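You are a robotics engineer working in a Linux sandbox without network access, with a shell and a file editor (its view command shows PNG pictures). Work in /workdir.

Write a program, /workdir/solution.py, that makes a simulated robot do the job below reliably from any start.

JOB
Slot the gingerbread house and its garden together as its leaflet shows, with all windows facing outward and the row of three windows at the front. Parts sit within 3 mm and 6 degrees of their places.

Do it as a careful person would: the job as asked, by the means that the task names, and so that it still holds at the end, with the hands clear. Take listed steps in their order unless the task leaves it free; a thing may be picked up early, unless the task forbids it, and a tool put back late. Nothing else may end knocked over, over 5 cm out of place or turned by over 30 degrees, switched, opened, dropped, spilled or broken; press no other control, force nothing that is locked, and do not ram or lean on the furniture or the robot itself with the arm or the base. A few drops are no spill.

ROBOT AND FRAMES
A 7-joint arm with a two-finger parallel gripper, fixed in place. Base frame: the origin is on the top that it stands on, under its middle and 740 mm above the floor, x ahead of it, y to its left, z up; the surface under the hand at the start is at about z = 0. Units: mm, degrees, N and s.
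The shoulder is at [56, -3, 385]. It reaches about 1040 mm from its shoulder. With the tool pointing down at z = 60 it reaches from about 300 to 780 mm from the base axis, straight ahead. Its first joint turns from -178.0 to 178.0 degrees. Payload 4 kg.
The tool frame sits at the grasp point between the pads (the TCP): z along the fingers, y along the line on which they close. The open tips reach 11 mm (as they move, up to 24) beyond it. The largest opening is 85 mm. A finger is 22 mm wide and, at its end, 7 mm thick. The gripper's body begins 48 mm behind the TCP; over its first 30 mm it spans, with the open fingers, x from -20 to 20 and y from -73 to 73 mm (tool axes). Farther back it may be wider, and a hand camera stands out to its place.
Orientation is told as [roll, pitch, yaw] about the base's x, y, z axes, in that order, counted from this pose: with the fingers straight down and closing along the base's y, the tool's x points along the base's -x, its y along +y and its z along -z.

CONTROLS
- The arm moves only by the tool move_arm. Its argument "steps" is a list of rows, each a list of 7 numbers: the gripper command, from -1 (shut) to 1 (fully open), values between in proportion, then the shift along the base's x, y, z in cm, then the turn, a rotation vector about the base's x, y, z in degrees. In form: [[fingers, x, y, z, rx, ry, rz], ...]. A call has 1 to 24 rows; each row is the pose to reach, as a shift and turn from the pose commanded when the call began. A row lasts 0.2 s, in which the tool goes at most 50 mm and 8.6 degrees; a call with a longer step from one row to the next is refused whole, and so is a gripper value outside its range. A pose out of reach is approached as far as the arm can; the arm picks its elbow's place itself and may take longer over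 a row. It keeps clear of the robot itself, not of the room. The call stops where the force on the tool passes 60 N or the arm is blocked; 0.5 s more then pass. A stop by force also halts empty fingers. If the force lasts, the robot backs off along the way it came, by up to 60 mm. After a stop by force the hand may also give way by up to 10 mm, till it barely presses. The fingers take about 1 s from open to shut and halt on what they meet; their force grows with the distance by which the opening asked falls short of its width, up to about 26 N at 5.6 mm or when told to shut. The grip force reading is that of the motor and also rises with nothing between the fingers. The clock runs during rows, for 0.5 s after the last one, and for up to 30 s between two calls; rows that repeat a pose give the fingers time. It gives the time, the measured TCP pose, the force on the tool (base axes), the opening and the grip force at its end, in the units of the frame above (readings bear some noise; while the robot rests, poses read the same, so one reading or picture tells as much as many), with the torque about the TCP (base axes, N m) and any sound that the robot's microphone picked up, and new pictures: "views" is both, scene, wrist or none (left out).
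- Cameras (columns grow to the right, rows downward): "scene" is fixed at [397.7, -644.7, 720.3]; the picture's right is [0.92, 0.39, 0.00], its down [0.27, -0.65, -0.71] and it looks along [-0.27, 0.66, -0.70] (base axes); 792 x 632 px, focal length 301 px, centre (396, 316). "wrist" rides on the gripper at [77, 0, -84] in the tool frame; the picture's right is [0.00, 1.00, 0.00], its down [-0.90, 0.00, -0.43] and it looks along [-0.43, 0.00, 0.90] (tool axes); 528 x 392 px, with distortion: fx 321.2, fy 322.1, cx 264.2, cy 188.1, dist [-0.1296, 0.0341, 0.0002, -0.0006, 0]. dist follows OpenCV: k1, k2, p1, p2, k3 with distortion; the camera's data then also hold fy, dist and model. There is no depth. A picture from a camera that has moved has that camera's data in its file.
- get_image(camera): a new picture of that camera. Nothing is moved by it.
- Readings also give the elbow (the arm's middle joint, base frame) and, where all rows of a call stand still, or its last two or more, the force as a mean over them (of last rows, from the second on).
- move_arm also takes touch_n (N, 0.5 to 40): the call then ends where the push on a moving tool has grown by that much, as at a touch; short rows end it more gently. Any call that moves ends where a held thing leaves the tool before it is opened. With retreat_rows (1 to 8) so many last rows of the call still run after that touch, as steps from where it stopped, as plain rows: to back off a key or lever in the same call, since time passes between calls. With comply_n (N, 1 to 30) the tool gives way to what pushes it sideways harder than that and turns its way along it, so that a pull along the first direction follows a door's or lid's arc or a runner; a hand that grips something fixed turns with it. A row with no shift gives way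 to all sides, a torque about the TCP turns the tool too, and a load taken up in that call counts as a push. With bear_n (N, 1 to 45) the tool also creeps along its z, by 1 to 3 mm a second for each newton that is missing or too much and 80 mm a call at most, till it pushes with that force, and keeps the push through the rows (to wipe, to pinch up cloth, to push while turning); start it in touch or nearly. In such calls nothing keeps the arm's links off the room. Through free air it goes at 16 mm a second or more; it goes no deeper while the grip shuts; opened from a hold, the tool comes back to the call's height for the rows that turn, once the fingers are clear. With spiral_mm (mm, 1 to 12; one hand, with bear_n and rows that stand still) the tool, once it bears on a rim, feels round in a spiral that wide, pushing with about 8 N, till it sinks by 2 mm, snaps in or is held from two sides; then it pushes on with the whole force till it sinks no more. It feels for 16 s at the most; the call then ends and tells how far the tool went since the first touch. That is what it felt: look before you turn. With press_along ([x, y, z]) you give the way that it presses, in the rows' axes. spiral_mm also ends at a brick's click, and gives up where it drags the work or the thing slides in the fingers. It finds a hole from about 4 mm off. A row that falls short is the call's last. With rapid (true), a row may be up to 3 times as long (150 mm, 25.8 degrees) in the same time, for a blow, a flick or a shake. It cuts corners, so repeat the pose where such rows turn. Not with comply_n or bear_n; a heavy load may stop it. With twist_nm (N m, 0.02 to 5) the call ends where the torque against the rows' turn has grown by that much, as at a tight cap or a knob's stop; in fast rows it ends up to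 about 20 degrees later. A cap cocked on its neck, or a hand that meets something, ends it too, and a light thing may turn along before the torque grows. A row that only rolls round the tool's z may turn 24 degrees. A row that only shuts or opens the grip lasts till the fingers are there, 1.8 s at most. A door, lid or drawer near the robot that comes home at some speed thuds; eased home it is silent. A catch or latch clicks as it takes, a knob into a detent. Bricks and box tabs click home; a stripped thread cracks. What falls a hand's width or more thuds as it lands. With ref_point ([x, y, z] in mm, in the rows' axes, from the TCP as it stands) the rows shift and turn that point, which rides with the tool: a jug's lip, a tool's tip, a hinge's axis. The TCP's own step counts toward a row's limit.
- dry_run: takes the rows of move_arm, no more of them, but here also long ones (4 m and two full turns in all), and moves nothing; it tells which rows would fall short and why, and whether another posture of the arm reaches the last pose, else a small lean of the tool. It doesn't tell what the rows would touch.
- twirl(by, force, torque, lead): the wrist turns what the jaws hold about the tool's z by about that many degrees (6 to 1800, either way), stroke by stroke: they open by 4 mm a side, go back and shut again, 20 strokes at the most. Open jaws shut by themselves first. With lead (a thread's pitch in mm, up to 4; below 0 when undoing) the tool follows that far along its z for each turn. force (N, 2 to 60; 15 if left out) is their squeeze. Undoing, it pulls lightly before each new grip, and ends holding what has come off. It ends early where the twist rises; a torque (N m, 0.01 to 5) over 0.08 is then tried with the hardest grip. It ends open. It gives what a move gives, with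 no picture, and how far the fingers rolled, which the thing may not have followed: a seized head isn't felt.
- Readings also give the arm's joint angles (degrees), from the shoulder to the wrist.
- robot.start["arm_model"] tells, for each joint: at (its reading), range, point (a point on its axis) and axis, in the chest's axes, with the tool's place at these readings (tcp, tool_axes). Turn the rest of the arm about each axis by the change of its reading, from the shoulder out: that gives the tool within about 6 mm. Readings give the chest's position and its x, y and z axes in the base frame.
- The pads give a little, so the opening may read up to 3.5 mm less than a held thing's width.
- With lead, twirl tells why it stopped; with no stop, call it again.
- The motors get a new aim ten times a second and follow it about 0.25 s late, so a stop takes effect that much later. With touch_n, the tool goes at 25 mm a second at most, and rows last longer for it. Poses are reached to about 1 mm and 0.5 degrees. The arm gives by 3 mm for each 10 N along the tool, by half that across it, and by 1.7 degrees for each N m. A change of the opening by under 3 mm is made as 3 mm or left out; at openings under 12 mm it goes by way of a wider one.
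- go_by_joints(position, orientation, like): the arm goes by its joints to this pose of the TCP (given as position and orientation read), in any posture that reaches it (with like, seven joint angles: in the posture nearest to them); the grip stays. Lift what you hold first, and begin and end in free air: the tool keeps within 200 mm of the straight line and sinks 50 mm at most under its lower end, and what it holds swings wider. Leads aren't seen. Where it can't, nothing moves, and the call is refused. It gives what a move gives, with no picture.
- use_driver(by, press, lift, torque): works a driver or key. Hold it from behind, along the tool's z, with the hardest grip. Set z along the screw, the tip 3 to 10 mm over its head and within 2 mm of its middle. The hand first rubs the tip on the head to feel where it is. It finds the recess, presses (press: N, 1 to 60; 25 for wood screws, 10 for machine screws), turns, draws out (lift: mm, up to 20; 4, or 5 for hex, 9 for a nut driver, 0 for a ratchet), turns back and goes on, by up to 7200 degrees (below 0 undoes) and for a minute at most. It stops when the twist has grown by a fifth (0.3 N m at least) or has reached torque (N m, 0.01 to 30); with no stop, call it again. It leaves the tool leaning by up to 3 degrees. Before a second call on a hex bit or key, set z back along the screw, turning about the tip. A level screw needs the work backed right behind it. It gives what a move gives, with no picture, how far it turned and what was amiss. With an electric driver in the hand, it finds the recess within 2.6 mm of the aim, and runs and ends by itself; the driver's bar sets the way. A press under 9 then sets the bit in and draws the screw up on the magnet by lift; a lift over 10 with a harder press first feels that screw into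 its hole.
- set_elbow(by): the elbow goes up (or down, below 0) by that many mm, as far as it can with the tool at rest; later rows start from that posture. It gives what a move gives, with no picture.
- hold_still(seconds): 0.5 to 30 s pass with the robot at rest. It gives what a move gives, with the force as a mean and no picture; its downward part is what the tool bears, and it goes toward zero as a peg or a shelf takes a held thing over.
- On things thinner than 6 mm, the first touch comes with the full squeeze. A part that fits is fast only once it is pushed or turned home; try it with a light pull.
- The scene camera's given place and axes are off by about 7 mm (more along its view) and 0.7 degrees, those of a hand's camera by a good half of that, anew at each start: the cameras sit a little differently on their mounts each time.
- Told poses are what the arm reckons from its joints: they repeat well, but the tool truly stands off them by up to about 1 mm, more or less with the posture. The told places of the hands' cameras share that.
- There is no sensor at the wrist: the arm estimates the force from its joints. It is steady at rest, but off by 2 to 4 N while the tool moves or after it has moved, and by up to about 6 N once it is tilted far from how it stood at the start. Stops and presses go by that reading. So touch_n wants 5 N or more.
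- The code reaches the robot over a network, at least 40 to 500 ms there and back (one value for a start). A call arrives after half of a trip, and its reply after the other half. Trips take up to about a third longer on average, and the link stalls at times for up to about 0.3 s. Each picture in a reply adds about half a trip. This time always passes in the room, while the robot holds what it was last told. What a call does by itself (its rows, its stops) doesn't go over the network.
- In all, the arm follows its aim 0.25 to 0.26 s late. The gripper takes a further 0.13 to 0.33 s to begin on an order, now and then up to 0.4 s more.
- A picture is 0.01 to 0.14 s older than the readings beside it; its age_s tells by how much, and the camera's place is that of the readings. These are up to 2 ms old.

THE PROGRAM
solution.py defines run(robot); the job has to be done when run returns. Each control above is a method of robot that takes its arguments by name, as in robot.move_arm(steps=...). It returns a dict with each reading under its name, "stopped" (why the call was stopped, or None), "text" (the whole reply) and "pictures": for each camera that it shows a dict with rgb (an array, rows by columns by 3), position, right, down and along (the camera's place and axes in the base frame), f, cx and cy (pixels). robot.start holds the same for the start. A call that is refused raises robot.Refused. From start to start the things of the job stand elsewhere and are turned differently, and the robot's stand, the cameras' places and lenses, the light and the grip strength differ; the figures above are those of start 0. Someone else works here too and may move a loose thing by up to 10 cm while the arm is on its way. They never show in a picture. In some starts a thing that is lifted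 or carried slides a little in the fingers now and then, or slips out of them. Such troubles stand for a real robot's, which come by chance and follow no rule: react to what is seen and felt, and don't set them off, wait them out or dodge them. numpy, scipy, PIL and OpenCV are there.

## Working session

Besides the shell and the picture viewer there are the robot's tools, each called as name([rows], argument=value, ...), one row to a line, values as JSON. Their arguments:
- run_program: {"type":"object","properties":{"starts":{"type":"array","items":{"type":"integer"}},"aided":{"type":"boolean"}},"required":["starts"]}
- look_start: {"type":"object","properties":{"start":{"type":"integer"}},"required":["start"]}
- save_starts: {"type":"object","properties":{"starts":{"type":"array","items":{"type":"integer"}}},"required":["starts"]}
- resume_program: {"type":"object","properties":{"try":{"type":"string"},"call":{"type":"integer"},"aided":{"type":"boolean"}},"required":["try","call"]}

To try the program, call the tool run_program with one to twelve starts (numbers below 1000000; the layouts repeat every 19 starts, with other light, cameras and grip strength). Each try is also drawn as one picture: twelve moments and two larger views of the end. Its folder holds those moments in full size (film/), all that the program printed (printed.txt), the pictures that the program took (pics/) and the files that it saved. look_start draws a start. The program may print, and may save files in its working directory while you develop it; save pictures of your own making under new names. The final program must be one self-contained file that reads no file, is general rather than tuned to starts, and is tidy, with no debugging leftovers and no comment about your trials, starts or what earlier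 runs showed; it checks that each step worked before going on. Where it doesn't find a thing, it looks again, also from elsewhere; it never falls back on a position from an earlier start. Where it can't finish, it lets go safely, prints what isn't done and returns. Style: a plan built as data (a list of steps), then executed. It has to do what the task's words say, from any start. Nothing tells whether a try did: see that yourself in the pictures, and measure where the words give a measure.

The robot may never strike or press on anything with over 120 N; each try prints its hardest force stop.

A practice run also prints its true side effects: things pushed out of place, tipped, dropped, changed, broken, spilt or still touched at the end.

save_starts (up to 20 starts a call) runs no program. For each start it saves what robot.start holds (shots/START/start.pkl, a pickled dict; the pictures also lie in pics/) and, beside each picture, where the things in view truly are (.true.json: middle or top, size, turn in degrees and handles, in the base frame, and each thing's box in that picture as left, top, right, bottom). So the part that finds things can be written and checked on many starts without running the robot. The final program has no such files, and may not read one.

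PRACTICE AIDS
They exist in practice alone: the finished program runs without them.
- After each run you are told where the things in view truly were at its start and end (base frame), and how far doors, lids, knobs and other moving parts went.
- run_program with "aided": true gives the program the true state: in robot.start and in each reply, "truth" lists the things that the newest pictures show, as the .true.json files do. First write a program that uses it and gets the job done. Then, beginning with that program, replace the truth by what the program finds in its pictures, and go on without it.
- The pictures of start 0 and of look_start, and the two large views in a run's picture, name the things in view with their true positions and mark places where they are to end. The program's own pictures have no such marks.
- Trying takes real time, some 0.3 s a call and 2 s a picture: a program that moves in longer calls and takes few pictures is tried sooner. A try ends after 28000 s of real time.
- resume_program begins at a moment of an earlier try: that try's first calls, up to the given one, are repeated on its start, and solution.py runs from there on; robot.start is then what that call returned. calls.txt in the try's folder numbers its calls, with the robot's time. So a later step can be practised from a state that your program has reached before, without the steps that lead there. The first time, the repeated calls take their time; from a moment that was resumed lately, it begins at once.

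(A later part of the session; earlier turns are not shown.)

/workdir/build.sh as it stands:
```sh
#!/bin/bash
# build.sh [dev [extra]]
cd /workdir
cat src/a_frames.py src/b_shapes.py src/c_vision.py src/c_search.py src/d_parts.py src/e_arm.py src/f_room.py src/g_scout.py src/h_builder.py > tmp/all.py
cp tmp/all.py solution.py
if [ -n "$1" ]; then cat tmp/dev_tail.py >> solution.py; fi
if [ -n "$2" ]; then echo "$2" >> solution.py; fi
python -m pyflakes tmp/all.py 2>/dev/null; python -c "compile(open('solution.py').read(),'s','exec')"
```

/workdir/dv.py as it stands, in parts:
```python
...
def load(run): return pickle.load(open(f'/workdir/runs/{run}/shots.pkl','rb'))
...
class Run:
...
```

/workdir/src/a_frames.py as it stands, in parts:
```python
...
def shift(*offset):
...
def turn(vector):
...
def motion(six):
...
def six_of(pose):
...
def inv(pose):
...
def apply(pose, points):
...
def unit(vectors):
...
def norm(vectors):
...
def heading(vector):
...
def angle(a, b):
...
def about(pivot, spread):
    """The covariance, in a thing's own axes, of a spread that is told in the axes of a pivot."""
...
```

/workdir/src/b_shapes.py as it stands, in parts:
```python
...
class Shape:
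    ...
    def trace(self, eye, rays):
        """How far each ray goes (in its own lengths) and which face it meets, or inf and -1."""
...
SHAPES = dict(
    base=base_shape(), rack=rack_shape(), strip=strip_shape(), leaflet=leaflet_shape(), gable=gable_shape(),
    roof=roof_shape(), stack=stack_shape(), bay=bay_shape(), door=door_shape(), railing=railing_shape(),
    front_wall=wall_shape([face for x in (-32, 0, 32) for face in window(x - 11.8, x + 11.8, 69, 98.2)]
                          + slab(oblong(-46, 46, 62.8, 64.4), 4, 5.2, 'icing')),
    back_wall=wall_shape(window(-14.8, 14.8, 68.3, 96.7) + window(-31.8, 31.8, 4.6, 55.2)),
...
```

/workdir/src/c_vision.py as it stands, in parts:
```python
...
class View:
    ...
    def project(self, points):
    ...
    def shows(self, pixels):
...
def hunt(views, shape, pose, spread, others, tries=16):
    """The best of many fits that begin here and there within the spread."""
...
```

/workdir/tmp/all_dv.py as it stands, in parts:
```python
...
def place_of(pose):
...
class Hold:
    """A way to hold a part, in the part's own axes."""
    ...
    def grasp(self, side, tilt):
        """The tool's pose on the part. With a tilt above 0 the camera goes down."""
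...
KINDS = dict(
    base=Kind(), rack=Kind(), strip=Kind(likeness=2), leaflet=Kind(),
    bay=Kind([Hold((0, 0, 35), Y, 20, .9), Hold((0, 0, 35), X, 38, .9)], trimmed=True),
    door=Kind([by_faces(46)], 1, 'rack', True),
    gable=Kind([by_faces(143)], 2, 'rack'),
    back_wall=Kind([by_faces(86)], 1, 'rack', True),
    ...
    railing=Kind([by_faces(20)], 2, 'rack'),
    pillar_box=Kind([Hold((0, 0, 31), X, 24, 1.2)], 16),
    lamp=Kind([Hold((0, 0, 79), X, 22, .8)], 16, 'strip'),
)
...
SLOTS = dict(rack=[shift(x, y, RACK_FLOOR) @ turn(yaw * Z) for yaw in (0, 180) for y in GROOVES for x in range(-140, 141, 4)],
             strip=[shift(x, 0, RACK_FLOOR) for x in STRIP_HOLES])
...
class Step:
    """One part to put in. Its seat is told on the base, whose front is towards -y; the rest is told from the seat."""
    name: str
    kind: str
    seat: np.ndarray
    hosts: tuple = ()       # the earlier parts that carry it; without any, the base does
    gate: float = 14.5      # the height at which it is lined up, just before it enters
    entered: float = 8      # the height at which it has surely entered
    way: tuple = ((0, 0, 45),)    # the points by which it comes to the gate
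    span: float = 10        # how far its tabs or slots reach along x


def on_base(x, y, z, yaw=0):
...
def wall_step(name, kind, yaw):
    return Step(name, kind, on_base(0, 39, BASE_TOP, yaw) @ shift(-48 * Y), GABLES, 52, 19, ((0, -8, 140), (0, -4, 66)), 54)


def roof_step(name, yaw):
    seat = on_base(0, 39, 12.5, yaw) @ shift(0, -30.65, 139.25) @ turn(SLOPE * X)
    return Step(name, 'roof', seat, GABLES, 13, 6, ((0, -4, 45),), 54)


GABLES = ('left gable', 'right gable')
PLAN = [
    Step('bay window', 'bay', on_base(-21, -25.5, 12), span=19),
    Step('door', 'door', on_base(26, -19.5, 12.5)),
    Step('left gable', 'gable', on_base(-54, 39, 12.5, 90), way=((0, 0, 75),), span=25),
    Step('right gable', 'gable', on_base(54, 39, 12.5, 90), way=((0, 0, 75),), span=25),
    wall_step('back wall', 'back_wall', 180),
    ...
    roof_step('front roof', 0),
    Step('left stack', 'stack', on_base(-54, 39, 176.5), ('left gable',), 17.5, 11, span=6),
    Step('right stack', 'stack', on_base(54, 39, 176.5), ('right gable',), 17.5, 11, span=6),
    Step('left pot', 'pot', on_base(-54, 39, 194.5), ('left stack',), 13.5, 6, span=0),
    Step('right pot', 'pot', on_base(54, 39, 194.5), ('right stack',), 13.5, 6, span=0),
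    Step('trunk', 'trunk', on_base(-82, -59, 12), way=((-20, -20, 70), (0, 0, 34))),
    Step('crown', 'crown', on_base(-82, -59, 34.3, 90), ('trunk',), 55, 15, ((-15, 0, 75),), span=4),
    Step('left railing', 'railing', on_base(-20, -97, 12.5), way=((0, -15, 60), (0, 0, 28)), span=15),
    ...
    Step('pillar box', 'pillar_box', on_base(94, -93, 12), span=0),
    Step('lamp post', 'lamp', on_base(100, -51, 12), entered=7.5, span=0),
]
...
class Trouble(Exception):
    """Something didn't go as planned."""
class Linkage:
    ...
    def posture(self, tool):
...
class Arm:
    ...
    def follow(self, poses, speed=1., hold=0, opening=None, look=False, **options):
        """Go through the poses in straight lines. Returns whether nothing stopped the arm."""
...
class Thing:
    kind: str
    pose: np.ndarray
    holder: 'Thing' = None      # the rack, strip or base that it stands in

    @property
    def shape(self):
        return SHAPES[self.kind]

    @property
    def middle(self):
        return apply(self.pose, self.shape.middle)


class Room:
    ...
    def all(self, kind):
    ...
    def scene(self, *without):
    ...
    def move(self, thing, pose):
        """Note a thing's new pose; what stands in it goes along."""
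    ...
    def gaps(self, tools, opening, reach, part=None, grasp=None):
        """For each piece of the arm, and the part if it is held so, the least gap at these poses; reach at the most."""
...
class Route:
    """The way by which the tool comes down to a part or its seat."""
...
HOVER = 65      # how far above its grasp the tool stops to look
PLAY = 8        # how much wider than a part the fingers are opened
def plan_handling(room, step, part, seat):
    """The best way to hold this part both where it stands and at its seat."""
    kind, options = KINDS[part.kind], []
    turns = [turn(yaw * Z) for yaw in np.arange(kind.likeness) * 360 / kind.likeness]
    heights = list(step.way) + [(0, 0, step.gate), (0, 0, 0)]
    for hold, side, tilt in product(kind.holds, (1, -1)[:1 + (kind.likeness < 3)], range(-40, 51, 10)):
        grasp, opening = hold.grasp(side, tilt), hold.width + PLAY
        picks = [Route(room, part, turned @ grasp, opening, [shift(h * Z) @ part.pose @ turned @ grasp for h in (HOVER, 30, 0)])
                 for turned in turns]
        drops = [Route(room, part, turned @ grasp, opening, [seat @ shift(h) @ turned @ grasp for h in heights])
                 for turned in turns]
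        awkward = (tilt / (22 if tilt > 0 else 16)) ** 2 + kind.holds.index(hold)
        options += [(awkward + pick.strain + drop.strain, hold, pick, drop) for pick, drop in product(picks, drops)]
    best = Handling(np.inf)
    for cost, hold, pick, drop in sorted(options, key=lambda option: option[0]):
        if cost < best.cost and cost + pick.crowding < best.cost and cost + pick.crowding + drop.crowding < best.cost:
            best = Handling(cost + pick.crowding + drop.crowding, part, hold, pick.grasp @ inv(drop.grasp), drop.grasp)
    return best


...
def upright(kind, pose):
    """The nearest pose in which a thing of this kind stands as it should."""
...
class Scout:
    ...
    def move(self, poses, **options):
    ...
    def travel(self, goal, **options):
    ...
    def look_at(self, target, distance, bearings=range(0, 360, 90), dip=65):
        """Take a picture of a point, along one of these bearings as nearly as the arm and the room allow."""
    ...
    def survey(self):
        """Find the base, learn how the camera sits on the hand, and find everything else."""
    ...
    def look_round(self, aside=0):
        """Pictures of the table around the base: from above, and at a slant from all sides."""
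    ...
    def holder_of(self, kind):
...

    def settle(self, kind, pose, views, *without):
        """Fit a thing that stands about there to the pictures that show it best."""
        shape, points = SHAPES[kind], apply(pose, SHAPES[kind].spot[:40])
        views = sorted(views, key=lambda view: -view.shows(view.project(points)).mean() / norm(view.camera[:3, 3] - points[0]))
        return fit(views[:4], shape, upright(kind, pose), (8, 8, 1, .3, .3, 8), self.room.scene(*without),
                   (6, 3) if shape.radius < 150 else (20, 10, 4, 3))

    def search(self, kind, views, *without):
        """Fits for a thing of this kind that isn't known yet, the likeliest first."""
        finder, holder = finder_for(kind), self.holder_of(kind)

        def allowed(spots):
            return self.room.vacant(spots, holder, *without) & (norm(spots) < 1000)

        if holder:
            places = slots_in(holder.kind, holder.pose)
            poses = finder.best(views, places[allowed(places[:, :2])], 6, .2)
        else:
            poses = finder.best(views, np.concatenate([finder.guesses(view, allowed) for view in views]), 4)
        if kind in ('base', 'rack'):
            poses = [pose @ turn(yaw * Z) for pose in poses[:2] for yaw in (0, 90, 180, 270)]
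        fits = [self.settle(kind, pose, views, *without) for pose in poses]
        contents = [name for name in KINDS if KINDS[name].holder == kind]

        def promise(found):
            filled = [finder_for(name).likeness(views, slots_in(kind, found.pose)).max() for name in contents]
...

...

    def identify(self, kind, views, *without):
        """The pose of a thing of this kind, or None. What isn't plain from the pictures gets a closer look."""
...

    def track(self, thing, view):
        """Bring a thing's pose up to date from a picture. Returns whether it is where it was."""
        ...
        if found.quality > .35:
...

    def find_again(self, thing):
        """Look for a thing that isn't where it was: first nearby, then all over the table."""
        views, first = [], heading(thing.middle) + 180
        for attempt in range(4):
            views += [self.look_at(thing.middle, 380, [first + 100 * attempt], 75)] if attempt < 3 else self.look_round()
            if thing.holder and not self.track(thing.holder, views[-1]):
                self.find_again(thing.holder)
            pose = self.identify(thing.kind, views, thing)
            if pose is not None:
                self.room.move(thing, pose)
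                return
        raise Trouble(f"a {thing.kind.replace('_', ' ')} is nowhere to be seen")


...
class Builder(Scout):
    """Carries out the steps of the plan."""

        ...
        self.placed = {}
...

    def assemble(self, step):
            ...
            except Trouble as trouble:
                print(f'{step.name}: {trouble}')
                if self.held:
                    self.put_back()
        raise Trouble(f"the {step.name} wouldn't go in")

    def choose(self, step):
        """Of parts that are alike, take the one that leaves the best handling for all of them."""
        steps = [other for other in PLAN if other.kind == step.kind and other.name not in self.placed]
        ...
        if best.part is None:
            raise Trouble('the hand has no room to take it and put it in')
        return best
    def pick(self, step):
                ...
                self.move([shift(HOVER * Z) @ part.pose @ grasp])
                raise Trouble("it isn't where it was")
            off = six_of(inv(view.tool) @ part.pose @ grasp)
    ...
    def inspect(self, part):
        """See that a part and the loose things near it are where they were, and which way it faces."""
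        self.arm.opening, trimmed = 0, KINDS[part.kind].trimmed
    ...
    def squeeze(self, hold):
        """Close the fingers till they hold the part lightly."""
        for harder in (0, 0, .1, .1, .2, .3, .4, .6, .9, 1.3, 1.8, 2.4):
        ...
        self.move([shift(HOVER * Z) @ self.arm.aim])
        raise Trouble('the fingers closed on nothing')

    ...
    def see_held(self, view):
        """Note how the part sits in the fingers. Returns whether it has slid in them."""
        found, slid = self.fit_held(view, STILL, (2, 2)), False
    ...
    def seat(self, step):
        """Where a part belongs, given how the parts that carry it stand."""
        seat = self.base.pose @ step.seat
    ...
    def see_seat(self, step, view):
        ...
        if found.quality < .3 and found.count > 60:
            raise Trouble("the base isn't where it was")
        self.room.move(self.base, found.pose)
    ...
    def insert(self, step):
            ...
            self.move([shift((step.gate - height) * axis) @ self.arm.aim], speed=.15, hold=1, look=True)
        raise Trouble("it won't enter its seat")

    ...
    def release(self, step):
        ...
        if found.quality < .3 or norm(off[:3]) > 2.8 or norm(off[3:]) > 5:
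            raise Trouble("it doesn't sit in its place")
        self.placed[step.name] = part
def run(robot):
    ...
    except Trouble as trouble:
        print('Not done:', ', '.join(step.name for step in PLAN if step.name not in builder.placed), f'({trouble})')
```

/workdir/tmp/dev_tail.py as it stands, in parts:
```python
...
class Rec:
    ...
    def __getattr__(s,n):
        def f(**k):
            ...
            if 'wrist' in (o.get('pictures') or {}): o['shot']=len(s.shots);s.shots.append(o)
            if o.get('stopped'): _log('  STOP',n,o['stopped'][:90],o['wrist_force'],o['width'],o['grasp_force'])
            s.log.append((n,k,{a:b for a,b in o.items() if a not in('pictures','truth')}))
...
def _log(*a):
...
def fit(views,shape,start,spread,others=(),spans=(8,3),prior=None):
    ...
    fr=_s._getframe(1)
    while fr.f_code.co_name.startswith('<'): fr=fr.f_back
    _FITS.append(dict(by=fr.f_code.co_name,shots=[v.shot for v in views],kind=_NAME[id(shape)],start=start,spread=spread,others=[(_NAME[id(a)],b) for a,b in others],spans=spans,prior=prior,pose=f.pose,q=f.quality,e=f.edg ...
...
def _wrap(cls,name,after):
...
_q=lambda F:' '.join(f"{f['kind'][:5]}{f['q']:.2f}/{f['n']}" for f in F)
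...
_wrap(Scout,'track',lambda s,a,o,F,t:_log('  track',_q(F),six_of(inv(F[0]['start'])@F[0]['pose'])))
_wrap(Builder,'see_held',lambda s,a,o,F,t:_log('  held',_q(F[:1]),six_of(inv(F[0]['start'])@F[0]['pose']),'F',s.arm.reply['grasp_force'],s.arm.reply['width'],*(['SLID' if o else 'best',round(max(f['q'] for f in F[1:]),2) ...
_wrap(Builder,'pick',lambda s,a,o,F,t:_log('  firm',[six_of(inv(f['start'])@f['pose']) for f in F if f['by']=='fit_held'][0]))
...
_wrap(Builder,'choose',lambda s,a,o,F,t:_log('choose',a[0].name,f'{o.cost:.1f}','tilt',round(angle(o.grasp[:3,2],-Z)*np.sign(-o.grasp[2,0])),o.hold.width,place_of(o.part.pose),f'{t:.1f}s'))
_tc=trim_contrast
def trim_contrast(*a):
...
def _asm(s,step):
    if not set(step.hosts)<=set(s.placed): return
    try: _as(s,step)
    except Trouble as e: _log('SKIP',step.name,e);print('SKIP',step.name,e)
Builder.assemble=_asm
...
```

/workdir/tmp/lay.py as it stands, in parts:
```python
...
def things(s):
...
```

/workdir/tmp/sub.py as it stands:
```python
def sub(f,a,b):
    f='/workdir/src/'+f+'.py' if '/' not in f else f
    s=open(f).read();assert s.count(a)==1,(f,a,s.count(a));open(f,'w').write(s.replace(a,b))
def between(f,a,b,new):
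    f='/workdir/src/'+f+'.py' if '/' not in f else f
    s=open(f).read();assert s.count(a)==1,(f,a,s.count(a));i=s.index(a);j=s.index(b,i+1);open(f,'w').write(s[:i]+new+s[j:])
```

```bash
cd /workdir && python - <<'E'
exec(open('tmp/sub.py').read())
# ---- plan
between('d_parts',"    gate: float = 14.5","    way: tuple",'''    marks: tuple = (14.3, 7.5, 3)   # heights: the gate, where it is lined up, then those where its entry is checked
''')
sub('d_parts',"GABLES, 52, 19, ((0, -8, 140), (0, -4, 66)), 54)","GABLES, (52.5, 44, 27, 19, 3),\n                ((0, -8, 140), (0, -4, 66)), 54)")
sub('d_parts',"seat, GABLES, 13, 6, ((0, -4, 45),), 54)","seat, GABLES, way=((0, -4, 45),), span=54)")
sub('d_parts',"on_base(-54, 39, 176.5), ('left gable',), 17.5, 11,","on_base(-54, 39, 177.6), ('left gable',), (16.5, 9.5, 3),")
sub('d_parts',"on_base(54, 39, 176.5), ('right gable',), 17.5, 11,","on_base(54, 39, 177.6), ('right gable',), (16.5, 9.5, 3),")
sub('d_parts',"on_base(-54, 39, 194.5), ('left stack',), 13.5, 6,","on_base(-54, 39, 195.6), ('left stack',), (13.5, 6, 3),")
sub('d_parts',"on_base(54, 39, 194.5), ('right stack',), 13.5, 6,","on_base(54, 39, 195.6), ('right stack',), (13.5, 6, 3),")
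sub('d_parts',"('trunk',), 55, 15, ((-15, 0, 75),), span=4)","('trunk',), (56, 47, 23, 15, 3), ((-15, 0, 75),), 4)")
sub('d_parts',"on_base(100, -51, 12), entered=7.5, span=0)","on_base(100, -51, 12), span=0)")
sub('d_parts',"Hold((0, 0, 31), X, 24, 1.2)","Hold((0, 0, 31), X, 23.4, 1.3)")
sub('d_parts',"Hold((0, 0, 79), X, 22, .8)","Hold((0, 0, 79), X, 20.5, 1.4)")
sub('f_room',"(0, 0, step.gate)","(0, 0, step.marks[0])")
sub('f_room',"    holder: 'Thing' = None      # the rack, strip or base that it stands in\n","    holder: 'Thing' = None      # the rack, strip or base that it stands in\n    lost: bool = False\n")
# ---- scout
between('g_scout','    def settle(','    def search(','''    def settle(self, kind, pose, views, *without, doubt=8):
        """Fit a thing that stands about there to the pictures that show it best."""
        shape, points = SHAPES[kind], apply(pose, SHAPES[kind].spot[:40])
        views = sorted(views, key=lambda view: -view.shows(view.project(points)).mean() / norm(view.camera[:3, 3] - points[0]))
        sway = (.35, .4, .2) if KINDS[kind].holds else (1, .3, .3)
        return fit(views[:4], shape, upright(kind, pose), (doubt, doubt, *sway, doubt), self.room.scene(*without),
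                   (6, 3, 2) if shape.radius < 150 else (20, 10, 4, 3))

''')
between('g_scout','    def track(','    def find_again(','''    def track(self, thing, view, doubt=8):
        """Bring a thing's pose up to date from a picture. Returns whether it is where it was."""
        if thing.holder is self.base:
            found = fit([view], thing.shape, thing.pose, (.7, 1, .7, 1, .5, 1), self.room.scene(thing), (6, 3, 2))
        else:
            found = self.settle(thing.kind, thing.pose, [view], thing, doubt=doubt)
        if found.quality > .4:
            self.room.move(thing, found.pose)
        return found.quality > .4

''')
between('g_scout','    def find_again(','        raise Trouble(f"a {thing.kind','''    def find_again(self, thing):
        """Look for a thing that isn't where it was: first nearby, then all over the table."""
        views, first = [], heading(thing.middle) + 180
        thing.holder, thing.lost = self.holder_of(thing.kind), True
        for attempt in range(4):
            views += [self.look_at(thing.middle, 380, [first + 100 * attempt], 75)] if attempt < 3 else self.look_round()
            pose = self.identify(thing.kind, views, thing)
            if pose is not None:
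                self.room.move(thing, pose)
                thing.lost = False
                return
''')
E
cat > src/h_builder.py <<'E'
# ---------------------------------------------------------------- building

STEPS = {step.name: step for step in PLAN}
STILL = (.2, .6, .2, .5, .2, .6)    # how far a part may be from where it was gripped, in the tool's axes
SLID = (4, .6, 5, .6, 7, .6)
PECKS = ((0, 0), (0, .5), (0, -.5), (1, 0), (-1, 0), (0, .9), (0, -.9))


class Builder(Scout):
    """Carries out the steps of the plan."""

    def __init__(self, robot):
        super().__init__(robot)
        self.placed, self.origins = {}, {}
        self.hold = self.first_grasp = None

    def assemble(self, step):
        for attempt in range(5):
            try:
                part = self.pick(step)
                self.insert(step)
                self.release(step)
                self.check(step, part)
                return
            except Trouble as trouble:
                print(f'{step.name}: {trouble}')
                if self.held:
                    self.put_back()
        raise Trouble(f"the {step.name} wouldn't go in")

    # taking a part

    def choose(self, step):
        """Of parts that are alike, take the one that leaves the best handling for all of them."""
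        steps = [other for other in PLAN if other.kind == step.kind and other.name not in self.placed]
        parts = [part for part in self.room.all(step.kind) if part not in self.placed.values()]
        for part in parts:
            if part.lost:
                self.find_again(part)
        parts = [part for part in parts if part.holder is self.base] or parts
        choices = [[plan_handling(self.room, other, part, self.seat(other)) for other, part in zip(steps, order)]
                   for order in permutations(parts)]
        best = min(choices, key=lambda choice: choice[0].cost + sum(min(later.cost, 1000) for later in choice[1:]))[0]
        return best.part or parts[0]

    def inspect(self, part):
        """See that a part and the loose things near it are where they were, and which way it faces."""
        trimmed = KINDS[part.kind].trimmed
        for attempt in range(3):
            bearings = heading(part.pose[:3, 1]) + np.arange(0, 360, 180 if trimmed or part.holder else 90)
            view = self.look_closely(part, bearings, 55 if trimmed else 65)
            there = self.track(part, view)
            for thing in self.room.things:
                if thing is not part and self.in_plain_view(thing, view) and not self.track(thing, view):
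                    self.find_again(thing)
            if there:
                break
            self.find_again(part)
        side = unit(apply(inv(part.pose), view.camera[:3, 3]))[1]
        if trimmed and there and abs(side) > .2:
            towards = part.pose @ turn(180 * Z * (side > 0))
            part.pose = towards @ turn(180 * Z * (trim_contrast(view, part.shape, towards) < 1.35))

    def look_closely(self, part, bearings, dip):
        self.arm.opening = 0
        return self.look_at(part.middle + part.shape.radius / 4 * Z, 260 + part.shape.radius * .7, bearings, dip)

    def in_plain_view(self, thing, view):
        if thing.holder or not KINDS[thing.kind].holds:
            return False
        points = apply(thing.pose, thing.shape.spot[:40])
        nearest = view.trace(unit(points - view.camera[:3, 3]), [(thing.shape, thing.pose)] + self.room.scene(thing))[1]
        return (view.shows(view.project(points)) & (nearest == 0)).mean() > .9

    def pick(self, step):
        part = self.choose(step)
        self.inspect(part)
        handling = plan_handling(self.room, step, part, self.seat(step))
        if handling.part is None:
            raise Trouble('the hand has no room to take it and put it in')
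        part.pose, hold, grasp = part.pose @ handling.turned, handling.hold, handling.grasp
        self.arm.opening = hold.width + PLAY
        self.travel(part.pose @ shift(HOVER * Z) @ grasp)
        for attempt in range(4):
            view = self.view()
            if not self.track(part, view, 2):
                self.move([part.pose @ shift(HOVER * Z) @ grasp])
                raise Trouble("it isn't where it was")
            off = six_of(inv(view.tool) @ part.pose @ grasp)
            if attempt == 3 or (abs(off) < (1.2, .6, 1.2, 1.5, 2, 1.5)).all():
                break
            aim = part.pose @ grasp @ inv(view.tool) @ self.arm.aim
            self.move([shift(8 * part.pose[:3, 2]) @ aim, aim], speed=.3, hold=1, look=True)
        self.squeeze(hold)
        if part.holder is not self.base:
            self.origins[part] = Thing(part.kind, upright(part.kind, part.pose), part.holder)
        depth = step.marks[0] if part.holder is self.base else 14
        self.held, self.hold, part.holder = part, hold, None
        self.grasp = self.first_grasp = grasp @ inv(motion(off * (1, 0, 1, 0, 1, 0)))
        self.move([shift((depth + 10) * part.pose[:3, 2]) @ self.arm.aim], speed=.15, hold=1, look=True)
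        self.see_held(self.view())
        return part

    def squeeze(self, hold):
        """Close the fingers till they hold the part lightly."""
        for harder in (0, 0, .1, .1, .2, .3, .4, .6, .9, 1.3, 1.8, 2.4):
            self.arm.follow([], hold=5, opening=hold.width - hold.bite - harder)
            if self.arm.reply['grasp_force'] > 1.2:
                return
            self.arm.follow([], hold=3, opening=hold.width + PLAY)
        self.move([shift(HOVER * Z) @ self.arm.aim])
        raise Trouble('the fingers closed on nothing')

    def see_held(self, view):
        """Note how the part sits in the fingers."""
        part, pinch, due = self.held, self.grasp @ shift(14 * Z), view.tool @ inv(self.grasp)
        found = fit([view], part.shape, due, about(pinch, STILL), self.room.scene(part), (4, 2))
        if found.quality < .7:
            slid = hunt([view], part.shape, due, about(pinch, SLID), self.room.scene(part))
            if slid.quality > max(found.quality + .2, .5):
                found, self.grasp = slid, inv(slid.pose) @ view.tool
        if found.quality < .3 and self.arm.reply['grasp_force'] < .8:
            part.pose, part.lost = upright(part.kind, due), True
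            self.held = self.grasp = None
            raise Trouble('it has slipped out of the fingers')
        part.pose = found.pose
        slip = six_of(inv(self.first_grasp) @ self.grasp)
        if found.quality < .3 or norm(slip[:3]) > 4.5 or norm(slip[3:]) > 3:
            raise Trouble('it has slid in the fingers')

    def put_back(self):
        part, origin = self.held, self.origins[self.held]
        self.travel(shift(30 * Z) @ origin.pose @ self.grasp)
        self.arm.follow([origin.pose @ self.grasp], speed=.1, touch_n=8)
        self.let_go()
        part.pose, part.holder = origin.pose, origin.holder
        self.move([shift(HOVER * Z) @ self.arm.aim], speed=.3)

    def let_go(self):
        self.arm.follow([], hold=4, opening=self.hold.width + PLAY)
        self.held = self.grasp = None

    # putting it in

    def seat(self, step):
        """Where a part belongs, given how the parts that carry it stand."""
        seat = self.base.pose @ step.seat
        due, real = [], []
        for name in step.hosts:
            if name in self.placed:
                host = inv(step.seat) @ STEPS[name].seat
                contact = inv(host)[:3, 3] * (1, 0, 1)
                due.append(apply(host, contact))
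                real.append(apply(inv(seat) @ self.placed[name].pose, contact))
        if not due:
            return seat
        yaw = (heading(real[-1] - real[0]) - heading(due[-1] - due[0]) + 180) % 360 - 180
        return seat @ shift(np.mean(real, 0) - np.mean(due, 0)) @ turn(yaw * Z)

    def see_seat(self, step, view):
        base = fit([view], self.base.shape, upright('base', self.base.pose), (1.5, 1.5, .5, .15, .15, .4),
                   self.room.scene(self.base), (8, 3, 2))
        if base.quality < .3 and base.count > 60:
            self.base.lost = True
            raise Trouble("the base isn't where it was")
        self.room.move(self.base, base.pose)
        for name in step.hosts:
            host = self.placed[name]
            found = fit([view], host.shape, host.pose, (.5, .5, .3, .25, .15, .8), self.room.scene(host), (4, 2),
                        self.seat(STEPS[name]))
            host.pose = found.pose if found.quality > .3 else host.pose
        return self.seat(step)

    def measure(self, step):
        """From a new picture: the seat, and the held part's pose as told from it."""
        view = self.view()
        self.see_held(view)
        seat = self.see_seat(step, view)
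        return seat, inv(seat) @ self.held.pose

    def insert(self, step):
        gate = step.marks[0]
        self.travel(self.seat(step) @ shift(step.way[0]) @ self.grasp)
        for offset in step.way[1:] + ((0, 0, gate),):
            seat, pose = self.measure(step)
            self.descend(seat @ shift(offset) @ inv(seat @ pose) @ self.arm.aim, seat, .25)
        for peck in PECKS:
            self.line_up(step, shift(*peck, gate))
            top = self.arm.aim
            try:
                if self.enter(step):
                    return
            except Trouble:
                self.move([shift(10 * seat[:3, 2]) @ top], speed=.15)
                raise
            self.descend(top, seat, .15)
        raise Trouble("it won't enter its seat")

    def descend(self, aim, seat, speed):
        """Come to a pose from above, so that the joints lag as they will when the part goes in."""
        self.move([shift(8 * seat[:3, 2]) @ turn(.15 * Z) @ aim, aim], speed=speed, hold=1, look=True)

    def line_up(self, step, goal):
        """Correct the part's place at the gate. The wrist's joints stick a little, so slight turns are left alone."""
        for gain in (1, .9, .8, .7, .6, .6, .5, 0):
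            seat, pose = self.measure(step)
            off = six_of(inv(goal) @ pose)
            off[3:] *= abs(off[3:]) > (.7, .7, max(.4, 20 / (step.span + 5)))
            if not gain or (abs(off) <= np.array((.5, .25, 1, 0, 0, 0)) * (1.6 - .6 * gain)).all():
                return
            self.descend(seat @ goal @ motion(-gain * off) @ inv(seat @ goal) @ self.arm.aim, seat, .12)

    def enter(self, step):
        """Lower the part from mark to mark. Returns whether it kept up with the hand's aim all the way."""
        seat, top, start = self.seat(step), self.arm.aim, self.held.pose
        height = (inv(seat) @ start)[2, 3]
        for mark in step.marks[1:] + (0,):
            self.arm.follow([shift((mark - height) * seat[:3, 2]) @ top], speed=.08, hold=1, look=True, touch_n=8)
            self.see_held(self.view())
            if (inv(seat) @ self.held.pose)[2, 3] - mark > (1.4 if mark else 2.5):
                return False
        return True

    def release(self, step):
        seat, home, self.held.holder = self.seat(step), self.arm.aim, self.base
        self.let_go()
        self.move([seat @ shift(offset) @ inv(seat) @ home for offset in step.way[::-1]], speed=.3)

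    def check(self, step, part):
        """See from the side whether a part sits in its seat."""
        outward = np.sign((inv(step.seat) @ on_base(0, 39, 0))[1, 3] + .1)
        for aside in (0, 180, 70):
            view = self.look_closely(part, [heading(outward * self.seat(step)[:3, 1]) + aside], 50)
            seat = self.see_seat(step, view)
            found = fit([view], part.shape, seat, (1, 1, 1, 1, 1, 1.5), self.room.scene(part), (6, 3, 2))
            if found.quality < .6:
                found = max(found, hunt([view], part.shape, seat @ shift(5 * Z), (3, 3, 6, 5, 5, 5), self.room.scene(part)),
                            key=lambda other: other.quality + .15 * (other is found))
            if found.quality > .45:
                part.pose, off = found.pose, six_of(inv(seat) @ found.pose)
                if norm(off[:3]) > 2 or norm(off[3:]) > 4:
                    raise Trouble("it doesn't sit in its place")
                self.placed[step.name] = part
                return
        part.lost = True
        raise Trouble("it isn't in its place")


def run(robot):
    builder = Builder(robot)
    try:
        builder.survey()
        for step in PLAN:
            builder.assemble(step)
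    except Trouble as trouble:
        print('Not done:', ', '.join(step.name for step in PLAN if step.name not in builder.placed), f'({trouble})')
E
python - <<'E'
exec(open('/workdir/tmp/sub.py').read())
f='/workdir/tmp/dev_tail.py'
between(f,"_wrap(Builder,'see_held'","_tc=trim_contrast",'''_best=lambda F:max(F,key=lambda f:f['q'])
_wrap(Builder,'see_held',lambda s,a,o,F,t:_log('  held',_q(F[:1]),six_of(inv(F[0]['start'])@F[0]['pose']),'F',s.arm.reply['grasp_force'],'h',(inv(s.seat(_ST[0]))@s.held.pose)[2,3].round(1),'Wz',s.arm.reply['wrist_force'][2],*(['SLID' if s.held.pose is not F[0]['pose'] else 'best',round(_best(F[1:])['q'],2),six_of(inv(F[0]['start'])@_best(F[1:])['pose'])] if len(F)>1 else [])))
_wrap(Builder,'squeeze',lambda s,a,o,F,t:_log('  squeeze',round(a[0].width-s.arm.opening,1),s.arm.reply['grasp_force'],s.arm.reply['width'],'tilt',round(angle(s.arm.aim[:3,2],-Z)*np.sign(-s.arm.aim[2,0])),a[0].width))
_wrap(Builder,'see_seat',lambda s,a,o,F,t:_log('  seat',_q(F),'off',six_of(inv(o)@s.held.pose) if s.held else '',*(['hosts',six_of(inv(s.base.pose@a[0].seat)@o)[[0,1,2,5]]] if a[0].hosts else [])))
_wrap(Builder,'enter',lambda s,a,o,F,t:_log('  ENTER',o))
_wrap(Builder,'put_back',lambda s,a,o,F,t:_log('  PUT BACK'))
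_wrap(Builder,'check',lambda s,a,o,F,t:_log('PLACED',a[0].name,_q([_best([f for f in F if f['kind']==a[0].kind])]),six_of(inv(s.base.pose@a[0].seat)@s.placed[a[0].name].pose)))
_wrap(Builder,'choose',lambda s,a,o,F,t:_log('choose',a[0].name,place_of(o.pose),f'{t:.1f}s'))
_ST=[None]
def print(*a,**k):
    import builtins
    if 'file' not in k and _B[0]: _log('PRINT',*a)
    builtins.print(*a,**k)
''')
sub(f,"    if not set(step.hosts)<=set(s.placed): return\n","    if not set(step.hosts)<=set(s.placed): return\n    _ST[0]=step\n")
sub(f,"while fr.f_code.co_name.startswith('<'): fr=fr.f_back","while fr.f_code.co_name.startswith('<') or fr.f_code.co_name=='hunt': fr=fr.f_back")
E
./build.sh dev; cat tmp/ev.py | head -40; cat tmp/sim.py | head -60
```

```text
exec(open('/workdir/tmp/data.py').read())
class Fake:
    def __init__(s,st): s.start=st
for name in sys.argv[1:]:
    r=Run(name);st=pickle.load(open(f"shots/{int(name.split('start')[1])%19}/start.pkl",'rb'))
    n=[f for f in r.fits if f['by']=='calibrate'];V=[r.view(i) for i in sorted({f['shots'][0] for f in n})];T=truth(r.S[:len(V)+1])
    b=Builder(Fake(st));b.mount=r.mount;b.base=Thing('base',r.things[0][1]);b.room.things.append(b.base);b.room.floor=0;line=name[4:]+': '
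    for kind in ['leaflet']*2+sorted(['rack','strip']+[s.kind for s in PLAN],key=lambda kind: -SHAPES[kind].radius - 1000 * (kind in SLOTS)):
        F=b.search(kind,V);f=F[0];e=[six_of(inv(p)@f.pose) for k,p in T if k==kind];e=min(e,key=lambda e:norm(e[:2]),default=None)
        L=finder_for(kind).likeness(V,np.array([place_of(x.pose) for x in F]))
        n=sum(s.kind==kind for s in PLAN)+(kind=='leaflet')*2-len(b.room.all(kind))
        bad='' if e is None or (norm(e[:2])<3 and (KINDS[kind].likeness>1 or abs(e[5])<8)) else f' BAD{e[[0,1,5]].round()}'
        alt=[(x.quality,l) for x,l in zip(F,L) if norm((x.pose-f.pose)[:2,3])>SHAPES[kind].radius/3]
        line+=f'{kind[:5]} {f.quality*100:.0f}/{L[0]*100:.0f}'+(f'({alt[0][0]*100:.0f}/{alt[0][1]*100:.0f})' if alt and n<=1 else '')+bad+' '
        b.room.things.append(Thing(kind,f.pose,b.holder_of(kind)))
    print(line)
# offline: run the search part on recorded survey pictures
exec(open('/workdir/tmp/data.py').read())
class Fake:
    def __init__(s,st): s.start=st
C=pickle.load(open('tmp/cal.pkl','rb'))
r=RUNS[int(sys.argv[1])];S=load(r);st=pickle.load(open(f"shots/{int(r.split('start')[1])%19}/start.pkl",'rb'))
b=Builder(Fake(st));V=[View(s,b.mount) for s in S];t=time.time()
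for v in V[:3]:
    f=b.search('base',[v]);print([(round(x.quality,2),x.count) for x in f])
    if f and f[0].quality>.5: b.base=Thing('base',f[0].pose)
b.room.things.append(b.base);b.calibrate(V);print(six_of(inv(C[r][0])@b.mount),time.time()-t)
b.room.floor=0
for kind in ['leaflet']*2+sorted(['rack','strip']+[s.kind for s in PLAN],key=lambda kind: -SHAPES[kind].radius - 1000 * (kind in SLOTS)):
    t=time.time();f=b.search(kind,V);print(kind,[(round(x.quality,2),place_of(x.pose).round().tolist()) for x in f[:3]],round(time.time()-t,1))
    b.room.things.append(Thing(kind,f[0].pose,b.holder_of(kind)))
for step in PLAN:
    t=time.time();h=b.choose(step);print(step.name,round(h.cost,1),round(angle(h.grasp[:3,2],-Z)*np.sign(-h.grasp[2,0])),h.hold.width,round(time.time()-t,1))
    h.part.pose=b.seat(step);b.placed[step.name]=h.part
```

```bash
cd /workdir && python - <<'E'
exec(open('/workdir/tmp/sub.py').read())
sub('h_builder',"outward = np.sign((inv(step.seat) @ on_base(0, 39, 0))[1, 3] + .1)","inward = np.sign((on_base(0, 39, 0) - step.seat)[:2, 3] @ step.seat[:2, 1] + .1)")
sub('h_builder',"heading(outward * self","heading(inward * self")
s=open('tmp/ev.py').read()
s+='''    line='   plan: '
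    for step in PLAN:
        p=b.choose(step);h=plan_handling(b.room,step,p,b.seat(step))
        line+=f"{step.kind[:4]} {h.cost:.0f}/"+(f"{angle(h.grasp[:3,2],-Z)*np.sign(-h.grasp[2,0]):.0f} " if h.part else 'NONE ')
        p.pose=b.seat(step);p.holder=b.base;b.placed[step.name]=p
    print(line)
'''
open('tmp/ev.py','w').write(s)
E
./build.sh dev
(OMP_NUM_THREADS=1 python tmp/ev.py 016_start0 016_start1 016_start2  > tmp/o1.txt 2>&1 &  OMP_NUM_THREADS=1 python tmp/ev.py 016_start3 016_start5 016_start8 > tmp/o2.txt 2>&1; wait); cat tmp/o1.txt tmp/o2.txt
```

```text
start0: leafl 84/58 leafl 33/35 rack 58/72 strip 84/85(20/73) gable 82/81 gable 79/79(22/53) front 72/77(36/78) back_ 78/83(50/68) roof 84/90 roof 85/88(19/57) lamp 88/75(4/37) trunk 79/87(15/66) crown 84/91(19/71) door 79/90(9/43) BAD[  0.   2. 180.] bay 72/58(5/54) raili 81/81 raili 80/78(48/74) pilla 91/70(20/45) stack 71/78 stack 76/75 pot 82/70 pot 76/71(43/41) 
   plan: bay 4/20 door 1/10 gabl 2/20 gabl 0/0 back 1/10 fron 1/0 roof 4/40 roof 1/10 stac 1/0 stac 1/0 pot 2/0 pot 2/0 trun 3/30 crow 4/10 rail 6/10 rail 6/10 pill 1/0 lamp 0/0 
start1: leafl 84/49 leafl 85/67(16/54) rack 40/66 strip 78/82(28/63) gable 75/86 gable 72/82(16/63) front 64/83(56/64) back_ 76/82(34/67) BAD[ 0.  3. -0.] roof 79/87 roof 81/85(28/48) lamp 85/82(2/31) trunk 77/87(11/59) crown 79/87(10/57) door 79/86(14/59) bay 80/76 raili 78/88 raili 71/90(28/74) pilla 90/70(22/47) stack 68/77 stack 62/77 pot 77/69 pot 74/69(28/40) 
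   plan: bay 1/0 door 1/0 gabl 0/0 gabl 1/20 back 1/10 fron 1/0 roof 6/30 roof 1/0 stac 1/20 stac 1/0 pot 2/0 pot 2/0 trun 3/30 crow 4/10 rail 8/10 rail 9/10 pill 1/0 lamp 0/0 
start2: leafl 57/58 leafl 49/53(46/53) rack 34/64 strip 80/87(17/71) gable 70/86 gable 68/78(14/62) front 68/84(59/75) back_ 76/90(36/70) roof 81/84 roof 77/84(12/50) lamp 82/81(3/36) trunk 77/88(11/60) crown 91/90(9/53) door 75/87(8/58) BAD[  -1.    2. -178.] bay 76/84 raili 78/88 raili 73/87(34/70) pilla 87/65(23/43) stack 56/81 stack 54/79 pot 65/68 pot 62/67(30/40) 
   plan: bay 1/10 door 1/10 gabl 0/0 gabl 1/20 back 1/10 fron 1/0 roof 4/40 roof 0/0 stac 1/0 stac 0/0 pot 2/0 pot 2/0 trun 3/30 crow 4/10 rail 9/10 rail 10/10 pill 1/0 lamp 0/0 
start3: leafl 77/69 leafl 76/57(17/33) rack 39/64(10/57) strip 82/83(29/62) gable 69/83 gable 71/79(16/57) front 65/84(38/78) back_ 78/90(32/69) roof 80/82 roof 78/83(16/57) lamp 87/83(4/35) trunk 75/89(11/61) crown 85/86(8/57) door 76/85(6/50) bay 55/71 raili 77/87 raili 77/85(30/71) pilla 88/74(26/47) stack 68/85 stack 37/64 pot 57/66 pot 57/64(12/44) 
   plan: bay 2/10 door 1/0 gabl 0/0 gabl 1/20 back 1/10 fron 1/0 roof inf/NONE roof 2/0 stac 1/0 stac 1/0 pot 2/-10 pot 2/-10 trun 3/30 crow 4/10 rail 7/10 rail 7/10 pill 2/20 lamp 2/20 
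start5: leafl 76/59 leafl 9/53(3/49) rack 39/71(11/52) strip 82/76(27/57) gable 72/85 gable 64/81(17/58) front 70/81(41/78) back_ 79/82(47/63) roof 84/87 roof 83/83(18/53) lamp 82/78(5/32) trunk 84/86(10/68) crown 83/86(23/60) door 80/91 BAD[  -1.    0. -179.] bay 74/83(11/60) raili 83/84 raili 76/86(40/70) pilla 97/73(28/48) stack 69/81 stack 65/83 pot 77/70 pot 72/71(21/42) 
   plan: bay 1/0 door 1/0 gabl 1/10 gabl 4/40 back 2/10 fron 1/10 roof 6/20 roof 3/0 stac 1/-10 stac 1/10 pot 3/20 pot 3/10 trun 4/30 crow 4/20 rail 8/10 rail 8/10 pill 1/0 lamp 3/20 
start8: leafl 87/64 leafl 81/50(16/59) rack 68/72 strip 74/88(19/80) gable 77/85 gable 78/81(13/57) front 75/80(39/78) back_ 81/80(42/68) roof 81/87 roof 77/85(11/60) lamp 85/88(2/31) trunk 81/86(17/58) crown 86/93(28/76) door 82/87(12/57) bay 60/83 raili 75/88 raili 62/83(26/71) pilla 97/58(28/38) stack 80/79 stack 54/79 pot 62/68 pot 55/60(14/48) 
   plan: bay 2/-10 door 1/0 gabl 4/40 gabl 1/10 back 1/10 fron 2/0 roof 1/0 roof 1/0 stac 1/10 stac 1/0 pot 2/0 pot 2/-10 trun inf/NONE crow 4/10 rail 6/10 rail 6/10 pill 2/20 lamp 0/0 
```

```bash
cd /workdir && cat > tmp/why.py <<'E'
exec(open('/workdir/tmp/data.py').read())
class Fake:
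    def __init__(s,st): s.start=st
def room_of(name):
    p=f'/workdir/tmp/room_{name}.pkl'
    st=pickle.load(open(f"shots/{int(name.split('start')[1])%19}/start.pkl",'rb'));b=Builder(Fake(st));b.room.floor=0
    if not os.path.exists(p):
        r=Run(name);n=[f for f in r.fits if f['by']=='calibrate'];V=[r.view(i) for i in sorted({f['shots'][0] for f in n})]
        b.base=Thing('base',r.things[0][1]);b.room.things.append(b.base)
        for kind in ['leaflet']*2+sorted(['rack','strip']+[s.kind for s in PLAN],key=lambda kind: -SHAPES[kind].radius - 1000 * (kind in SLOTS)):
            f=b.search(kind,V)[0]
            if f.quality>.3: b.room.things.append(Thing(kind,f.pose,b.holder_of(kind)))
        pickle.dump([(t.kind,t.pose) for t in b.room.things],open(p,'wb'))
    b.room.things=[]
    for k,pose in pickle.load(open(p,'rb')): b.room.things.append(Thing(k,pose,b.holder_of(k)))
    b.base=b.room.things[0];return b
def why(b,step):
  for part in [p for p in b.room.all(step.kind) if p not in b.placed.values()]:
    kind=KINDS[part.kind];seat=b.seat(step);print(step.name,'from',place_of(part.pose),'to',place_of(seat))
    turns=[turn(yaw*Z) for yaw in np.arange(kind.likeness)*360/kind.likeness];heights=list(step.way)+[(0,0,step.marks[0]),(0,0,0)]
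    for hold,side,tilt in product(kind.holds,(1,-1),range(-40,51,10)):
        g=hold.grasp(side,tilt);o=hold.width+PLAY;out=[]
        for tools in ([shift(h*Z)@part.pose@g for h in(HOVER,30,0)],[seat@shift(h)@g for h in heights]):
            r=Route(b.room,part,g,o,tools);gp=b.room.gaps(tools+[shift(h*Z)@tools[0] for h in(30,60,100,150)],o,12,part)
            out.append(f"{b.room.linkage.posture(tools[-1]).round().astype(int)} s{r.strain:.1f} gap{gp.min():.1f}@{gp.argmin()}")
        print(side,tilt,' | '.join(out))
if __name__=='__main__':
  for name,sn in zip(sys.argv[1::2],sys.argv[2::2]):
    b=room_of(name)
    for step in PLAN:
        if step.name==sn: why(b,step);break
        p=b.choose(step);p.pose=b.seat(step);p.holder=b.base;b.placed[step.name]=p
E
python tmp/why.py 016_start3 'back roof' 016_start8 trunk
```

```text
back roof from [-17.64 634.76  47.94] to [126.85 337.44 -46.07]
1 -40 [  80   65   94   93   33 -144] sinf gap10.3@0 | [ 150   79  143  -86   70 -138] sinf gap0.0@14
1 -30 [  85   62   89   68   25 -115] s1.3 gap10.4@0 | [ 145   69  149  -95   66 -139] sinf gap12.0@0
1 -20 [ 89  62  82  34  27 -78] s0.4 gap10.4@0 | [ 138   58  153 -105   61 -144] sinf gap12.0@0
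1 -10 [ 93  64  72  11  37 -53] s0.3 gap10.5@0 | [ 127   46  153 -112   53 -156] sinf gap12.0@0
1 0 [ 97  69  60   0  52 -41] s0.3 gap10.3@0 | [ 115   34  151 -115   40 -172] sinf gap12.0@0
1 10 [100  75  43  -7  70 -35] s0.5 gap10.3@0 | [ 104   26  146 -105   25  163] sinf gap12.0@0
1 20 [103  89  14 -12  94 -34] sinf gap10.3@0 | [ 94  22 139 -65  15 112] s4.7 gap12.0@0
1 30 [105  96   0 -17 109 -35] sinf gap10.2@0 | [ 85  22 132 -15  20  56] s0.7 gap12.0@0
1 40 [107  98   0 -22 116 -35] sinf gap10.1@0 | [ 79  25 124   2  33  33] s0.2 gap12.0@0
1 50 [108 100   0 -27 123 -36] sinf gap0.9@11 | [ 74  30 115   9  45  24] s0.1 gap12.0@0
-1 -40 [107  98   0 -22 116 145] sinf gap10.1@1 | [  79   25  124    2   33 -147] s0.7 gap12.0@0
-1 -30 [105  96   0 -17 109 145] sinf gap10.2@1 | [  85   22  132  -15   20 -124] s1.0 gap12.0@0
-1 -20 [103  89  14 -12  94 146] sinf gap10.3@1 | [ 94  22 139 -65  15 -68] s4.5 gap12.0@0
-1 -10 [100  75  43  -7  70 145] s1.0 gap10.3@1 | [ 104   26  146 -105   25  -17] sinf gap12.0@0
-1 0 [ 97  69  60   0  52 139] s0.8 gap10.3@1 | [ 115   34  151 -115   40    8] sinf gap12.0@0
-1 10 [ 93  64  72  11  37 127] s0.6 gap10.5@1 | [ 127   46  153 -112   53   24] sinf gap12.0@0
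-1 20 [ 89  62  82  34  27 102] s0.5 gap10.4@1 | [ 138   58  153 -105   61   36] sinf gap12.0@0
-1 30 [85 62 89 68 25 65] s1.1 gap10.4@1 | [145  69 149 -95  66  41] sinf gap12.0@0
-1 40 [80 65 94 93 33 36] sinf gap10.3@1 | [150  79 143 -86  70  42] sinf gap0.0@14
-1 50 [ 76  69  96 105  44  20] sinf gap2.6@13 | [152  87 136 -78  76  41] sinf gap0.0@14
back roof from [-88.66 452.06 133.22] to [126.85 337.44 -46.07]
1 -40 [  89   72   68   29   72 -151] s0.8 gap10.4@0 | [ 150   79  143  -86   70 -138] sinf gap0.0@14
1 -30 [  93   66   78   26   59 -148] s0.7 gap10.5@0 | [ 145   69  149  -95   66 -139] sinf gap12.0@0
1 -20 [  97   61   87   22   47 -143] s0.8 gap10.5@0 | [ 138   58  153 -105   61 -144] sinf gap12.0@0
1 -10 [ 102   57   94   14   35 -133] s1.2 gap10.6@0 | [ 127   46  153 -112   53 -156] sinf gap12.0@0
1 0 [ 108   55  100   -1   25 -114] s2.0 gap10.4@0 | [ 115   34  151 -115   40 -172] sinf gap12.0@0
1 10 [115  54 104 -29  21 -82] s3.7 gap10.4@0 | [ 104   26  146 -105   25  163] sinf gap12.0@0
1 20 [121  55 107 -57  24 -48] sinf gap10.4@0 | [ 94  22 139 -65  15 112] s4.7 gap12.0@0
1 30 [128  58 108 -71  32 -27] sinf gap10.3@0 | [ 85  22 132 -15  20  56] s0.7 gap12.0@0
1 40 [134  62 107 -76  42 -17] sinf gap3.3@12 | [ 79  25 124   2  33  33] s0.2 gap12.0@0
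1 50 [140  68 104 -77  52 -10] sinf gap0.0@11 | [ 74  30 115   9  45  24] s0.1 gap12.0@0
-1 -40 [134  62 107 -76  42 163] sinf gap10.2@1 | [  79   25  124    2   33 -147] s0.7 gap12.0@0
-1 -30 [128  58 108 -71  32 153] sinf gap10.3@1 | [  85   22  132  -15   20 -124] s1.0 gap12.0@0
-1 -20 [121  55 107 -57  24 132] sinf gap10.4@1 | [ 94  22 139 -65  15 -68] s4.5 gap12.0@0
-1 -10 [115  54 104 -29  21  98] s3.8 gap10.4@1 | [ 104   26  146 -105   25  -17] sinf gap12.0@0
-1 0 [108  55 100  -1  25  66] s1.8 gap10.4@1 | [ 115   34  151 -115   40    8] sinf gap12.0@0
-1 10 [102  57  94  14  35  47] s0.8 gap10.6@1 | [ 127   46  153 -112   53   24] sinf gap12.0@0
-1 20 [97 61 87 22 47 37] s0.3 gap10.5@1 | [ 138   58  153 -105   61   36] sinf gap12.0@0
-1 30 [93 66 78 26 59 32] s0.2 gap10.5@1 | [145  69 149 -95  66  41] sinf gap12.0@0
-1 40 [89 72 68 29 72 29] s0.2 gap10.4@1 | [150  79 143 -86  70  42] sinf gap0.0@14
-1 50 [86 80 57 31 85 28] s0.2 gap3.2@11 | [152  87 136 -78  76  41] sinf gap0.0@14
trunk from [ 466.88 -114.23  -87.45] to [368.55 200.73  81.62]
1 -40 [ -38   62   87   33   64 -154] s0.8 gap12.0@0 | [ 51  61  87 -21  69 163] s1.8 gap0.0@4
1 -30 [ -34   56   95   30   53 -150] s0.7 gap12.0@0 | [ 48  54  97 -20  56 161] s1.2 gap0.0@4
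1 -20 [ -29   51  101   26   42 -143] s0.7 gap12.0@0 | [ 44  49 106 -18  43 157] s0.8 gap0.0@4
1 -10 [ -23   48  107   17   31 -131] s0.7 gap12.0@0 | [ 39  45 114 -14  29 150] s0.8 gap0.0@4
1 0 [ -16   46  111    0   23 -108] s0.6 gap12.0@0 | [ 33  42 122   0  16 131] s2.1 gap0.0@4
1 10 [ -8  46 114 -28  21 -74] s0.6 gap12.0@0 | [ 26  41 129  62   9  63] sinf gap0.0@4
1 20 [  0  47 115 -51  26 -45] s0.3 gap12.0@0 | [ 17  43 134 107  19   9] sinf gap0.0@4
1 30 [  7  51 115 -62  34 -27] s0.3 gap12.0@0 | [  7  48 137 112  31  -8] sinf gap6.2@4
1 40 [ 14  55 113 -65  44 -18] s0.6 gap12.0@0 | [ -2  54 138 109  43 -17] sinf gap12.0@0
1 50 [ 20  61 109 -66  53 -12] s0.6 gap7.2@11 | [-11  62 136 102  51 -23] sinf gap12.0@0
-1 -40 [ 14  55 113 -65  44 162] s2.0 gap12.0@0 | [ -2  54 138 109  43 163] sinf gap12.0@0
-1 -30 [  7  51 115 -62  34 153] s1.0 gap12.0@0 | [  7  48 137 112  31 172] sinf gap6.2@5
-1 -20 [  0  47 115 -51  26 135] s0.7 gap12.0@0 | [  17   43  134  107   19 -171] sinf gap0.0@5
-1 -10 [ -8  46 114 -28  21 106] s0.8 gap12.0@0 | [  26   41  129   62    9 -117] sinf gap0.0@5
-1 0 [-16  46 111   0  23  72] s0.4 gap12.0@0 | [ 33  42 122   0  16 -49] s1.7 gap0.0@5
-1 10 [-23  48 107  17  31  49] s0.3 gap12.0@0 | [ 39  45 114 -14  29 -30] s0.2 gap0.0@5
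-1 20 [-29  51 101  26  42  37] s0.2 gap12.0@0 | [ 44  49 106 -18  43 -23] s0.1 gap0.0@5
-1 30 [-34  56  95  30  53  30] s0.2 gap12.0@0 | [ 48  54  97 -20  56 -19] s0.1 gap0.0@5
-1 40 [-38  62  87  33  64  26] s0.1 gap12.0@0 | [ 51  61  87 -21  69 -17] s0.1 gap0.0@5
-1 50 [-41  68  79  35  75  24] s0.1 gap12.0@0 | [ 53  68  77 -22  82 -16] s0.1 gap0.0@5
```

```bash
cd /workdir && python - <<'E'
import pickle,numpy as np
st=pickle.load(open('shots/3/start.pkl','rb'));print(st['arm_model']['range'])
for r in ['018_start1','018_start8','018_start5','018_start2']:
    L=pickle.load(open(f'runs/{r}/log.pkl','rb'));J=np.array([o['joint angles'] for n,k,o in L if 'joint angles' in o]);print(J.min(0),J.max(0),sum(n=='go_by_joints' for n,k,o in L),open(f'runs/{r}/dev.txt').read().count('refused'))
E
```

```text
[[-175.0, 175.0], [-126.0, 126.0], [-175.0, 175.0], [2.0, 145.0], [-175.0, 175.0], [-117.0, 117.0], [-175.0, 175.0]]
[-119.1  -13.4  -13.2   19.   -42.4   19.9 -159.3] [ 49.4  72.1  46.6 134.   79.4 103.1 158.3] 401 21
[ -45.8  -12.2  -15.5   21.   -27.1   14.4 -148.5] [ 99.4  83.9   7.9 133.7  61.8 101.3 158.1] 206 8
[ -27.7  -12.3  -62.7   21.3  -36.    20.7 -157.5] [111.3  78.2  14.2 134.9  40.7 111.9 148.5] 180 26
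[-104.7  -12.3   -7.1   22.5  -19.5   23.7 -157.4] [ 86.8  77.7  23.1 129.3  41.2  98.6 147.9] 249 6
```

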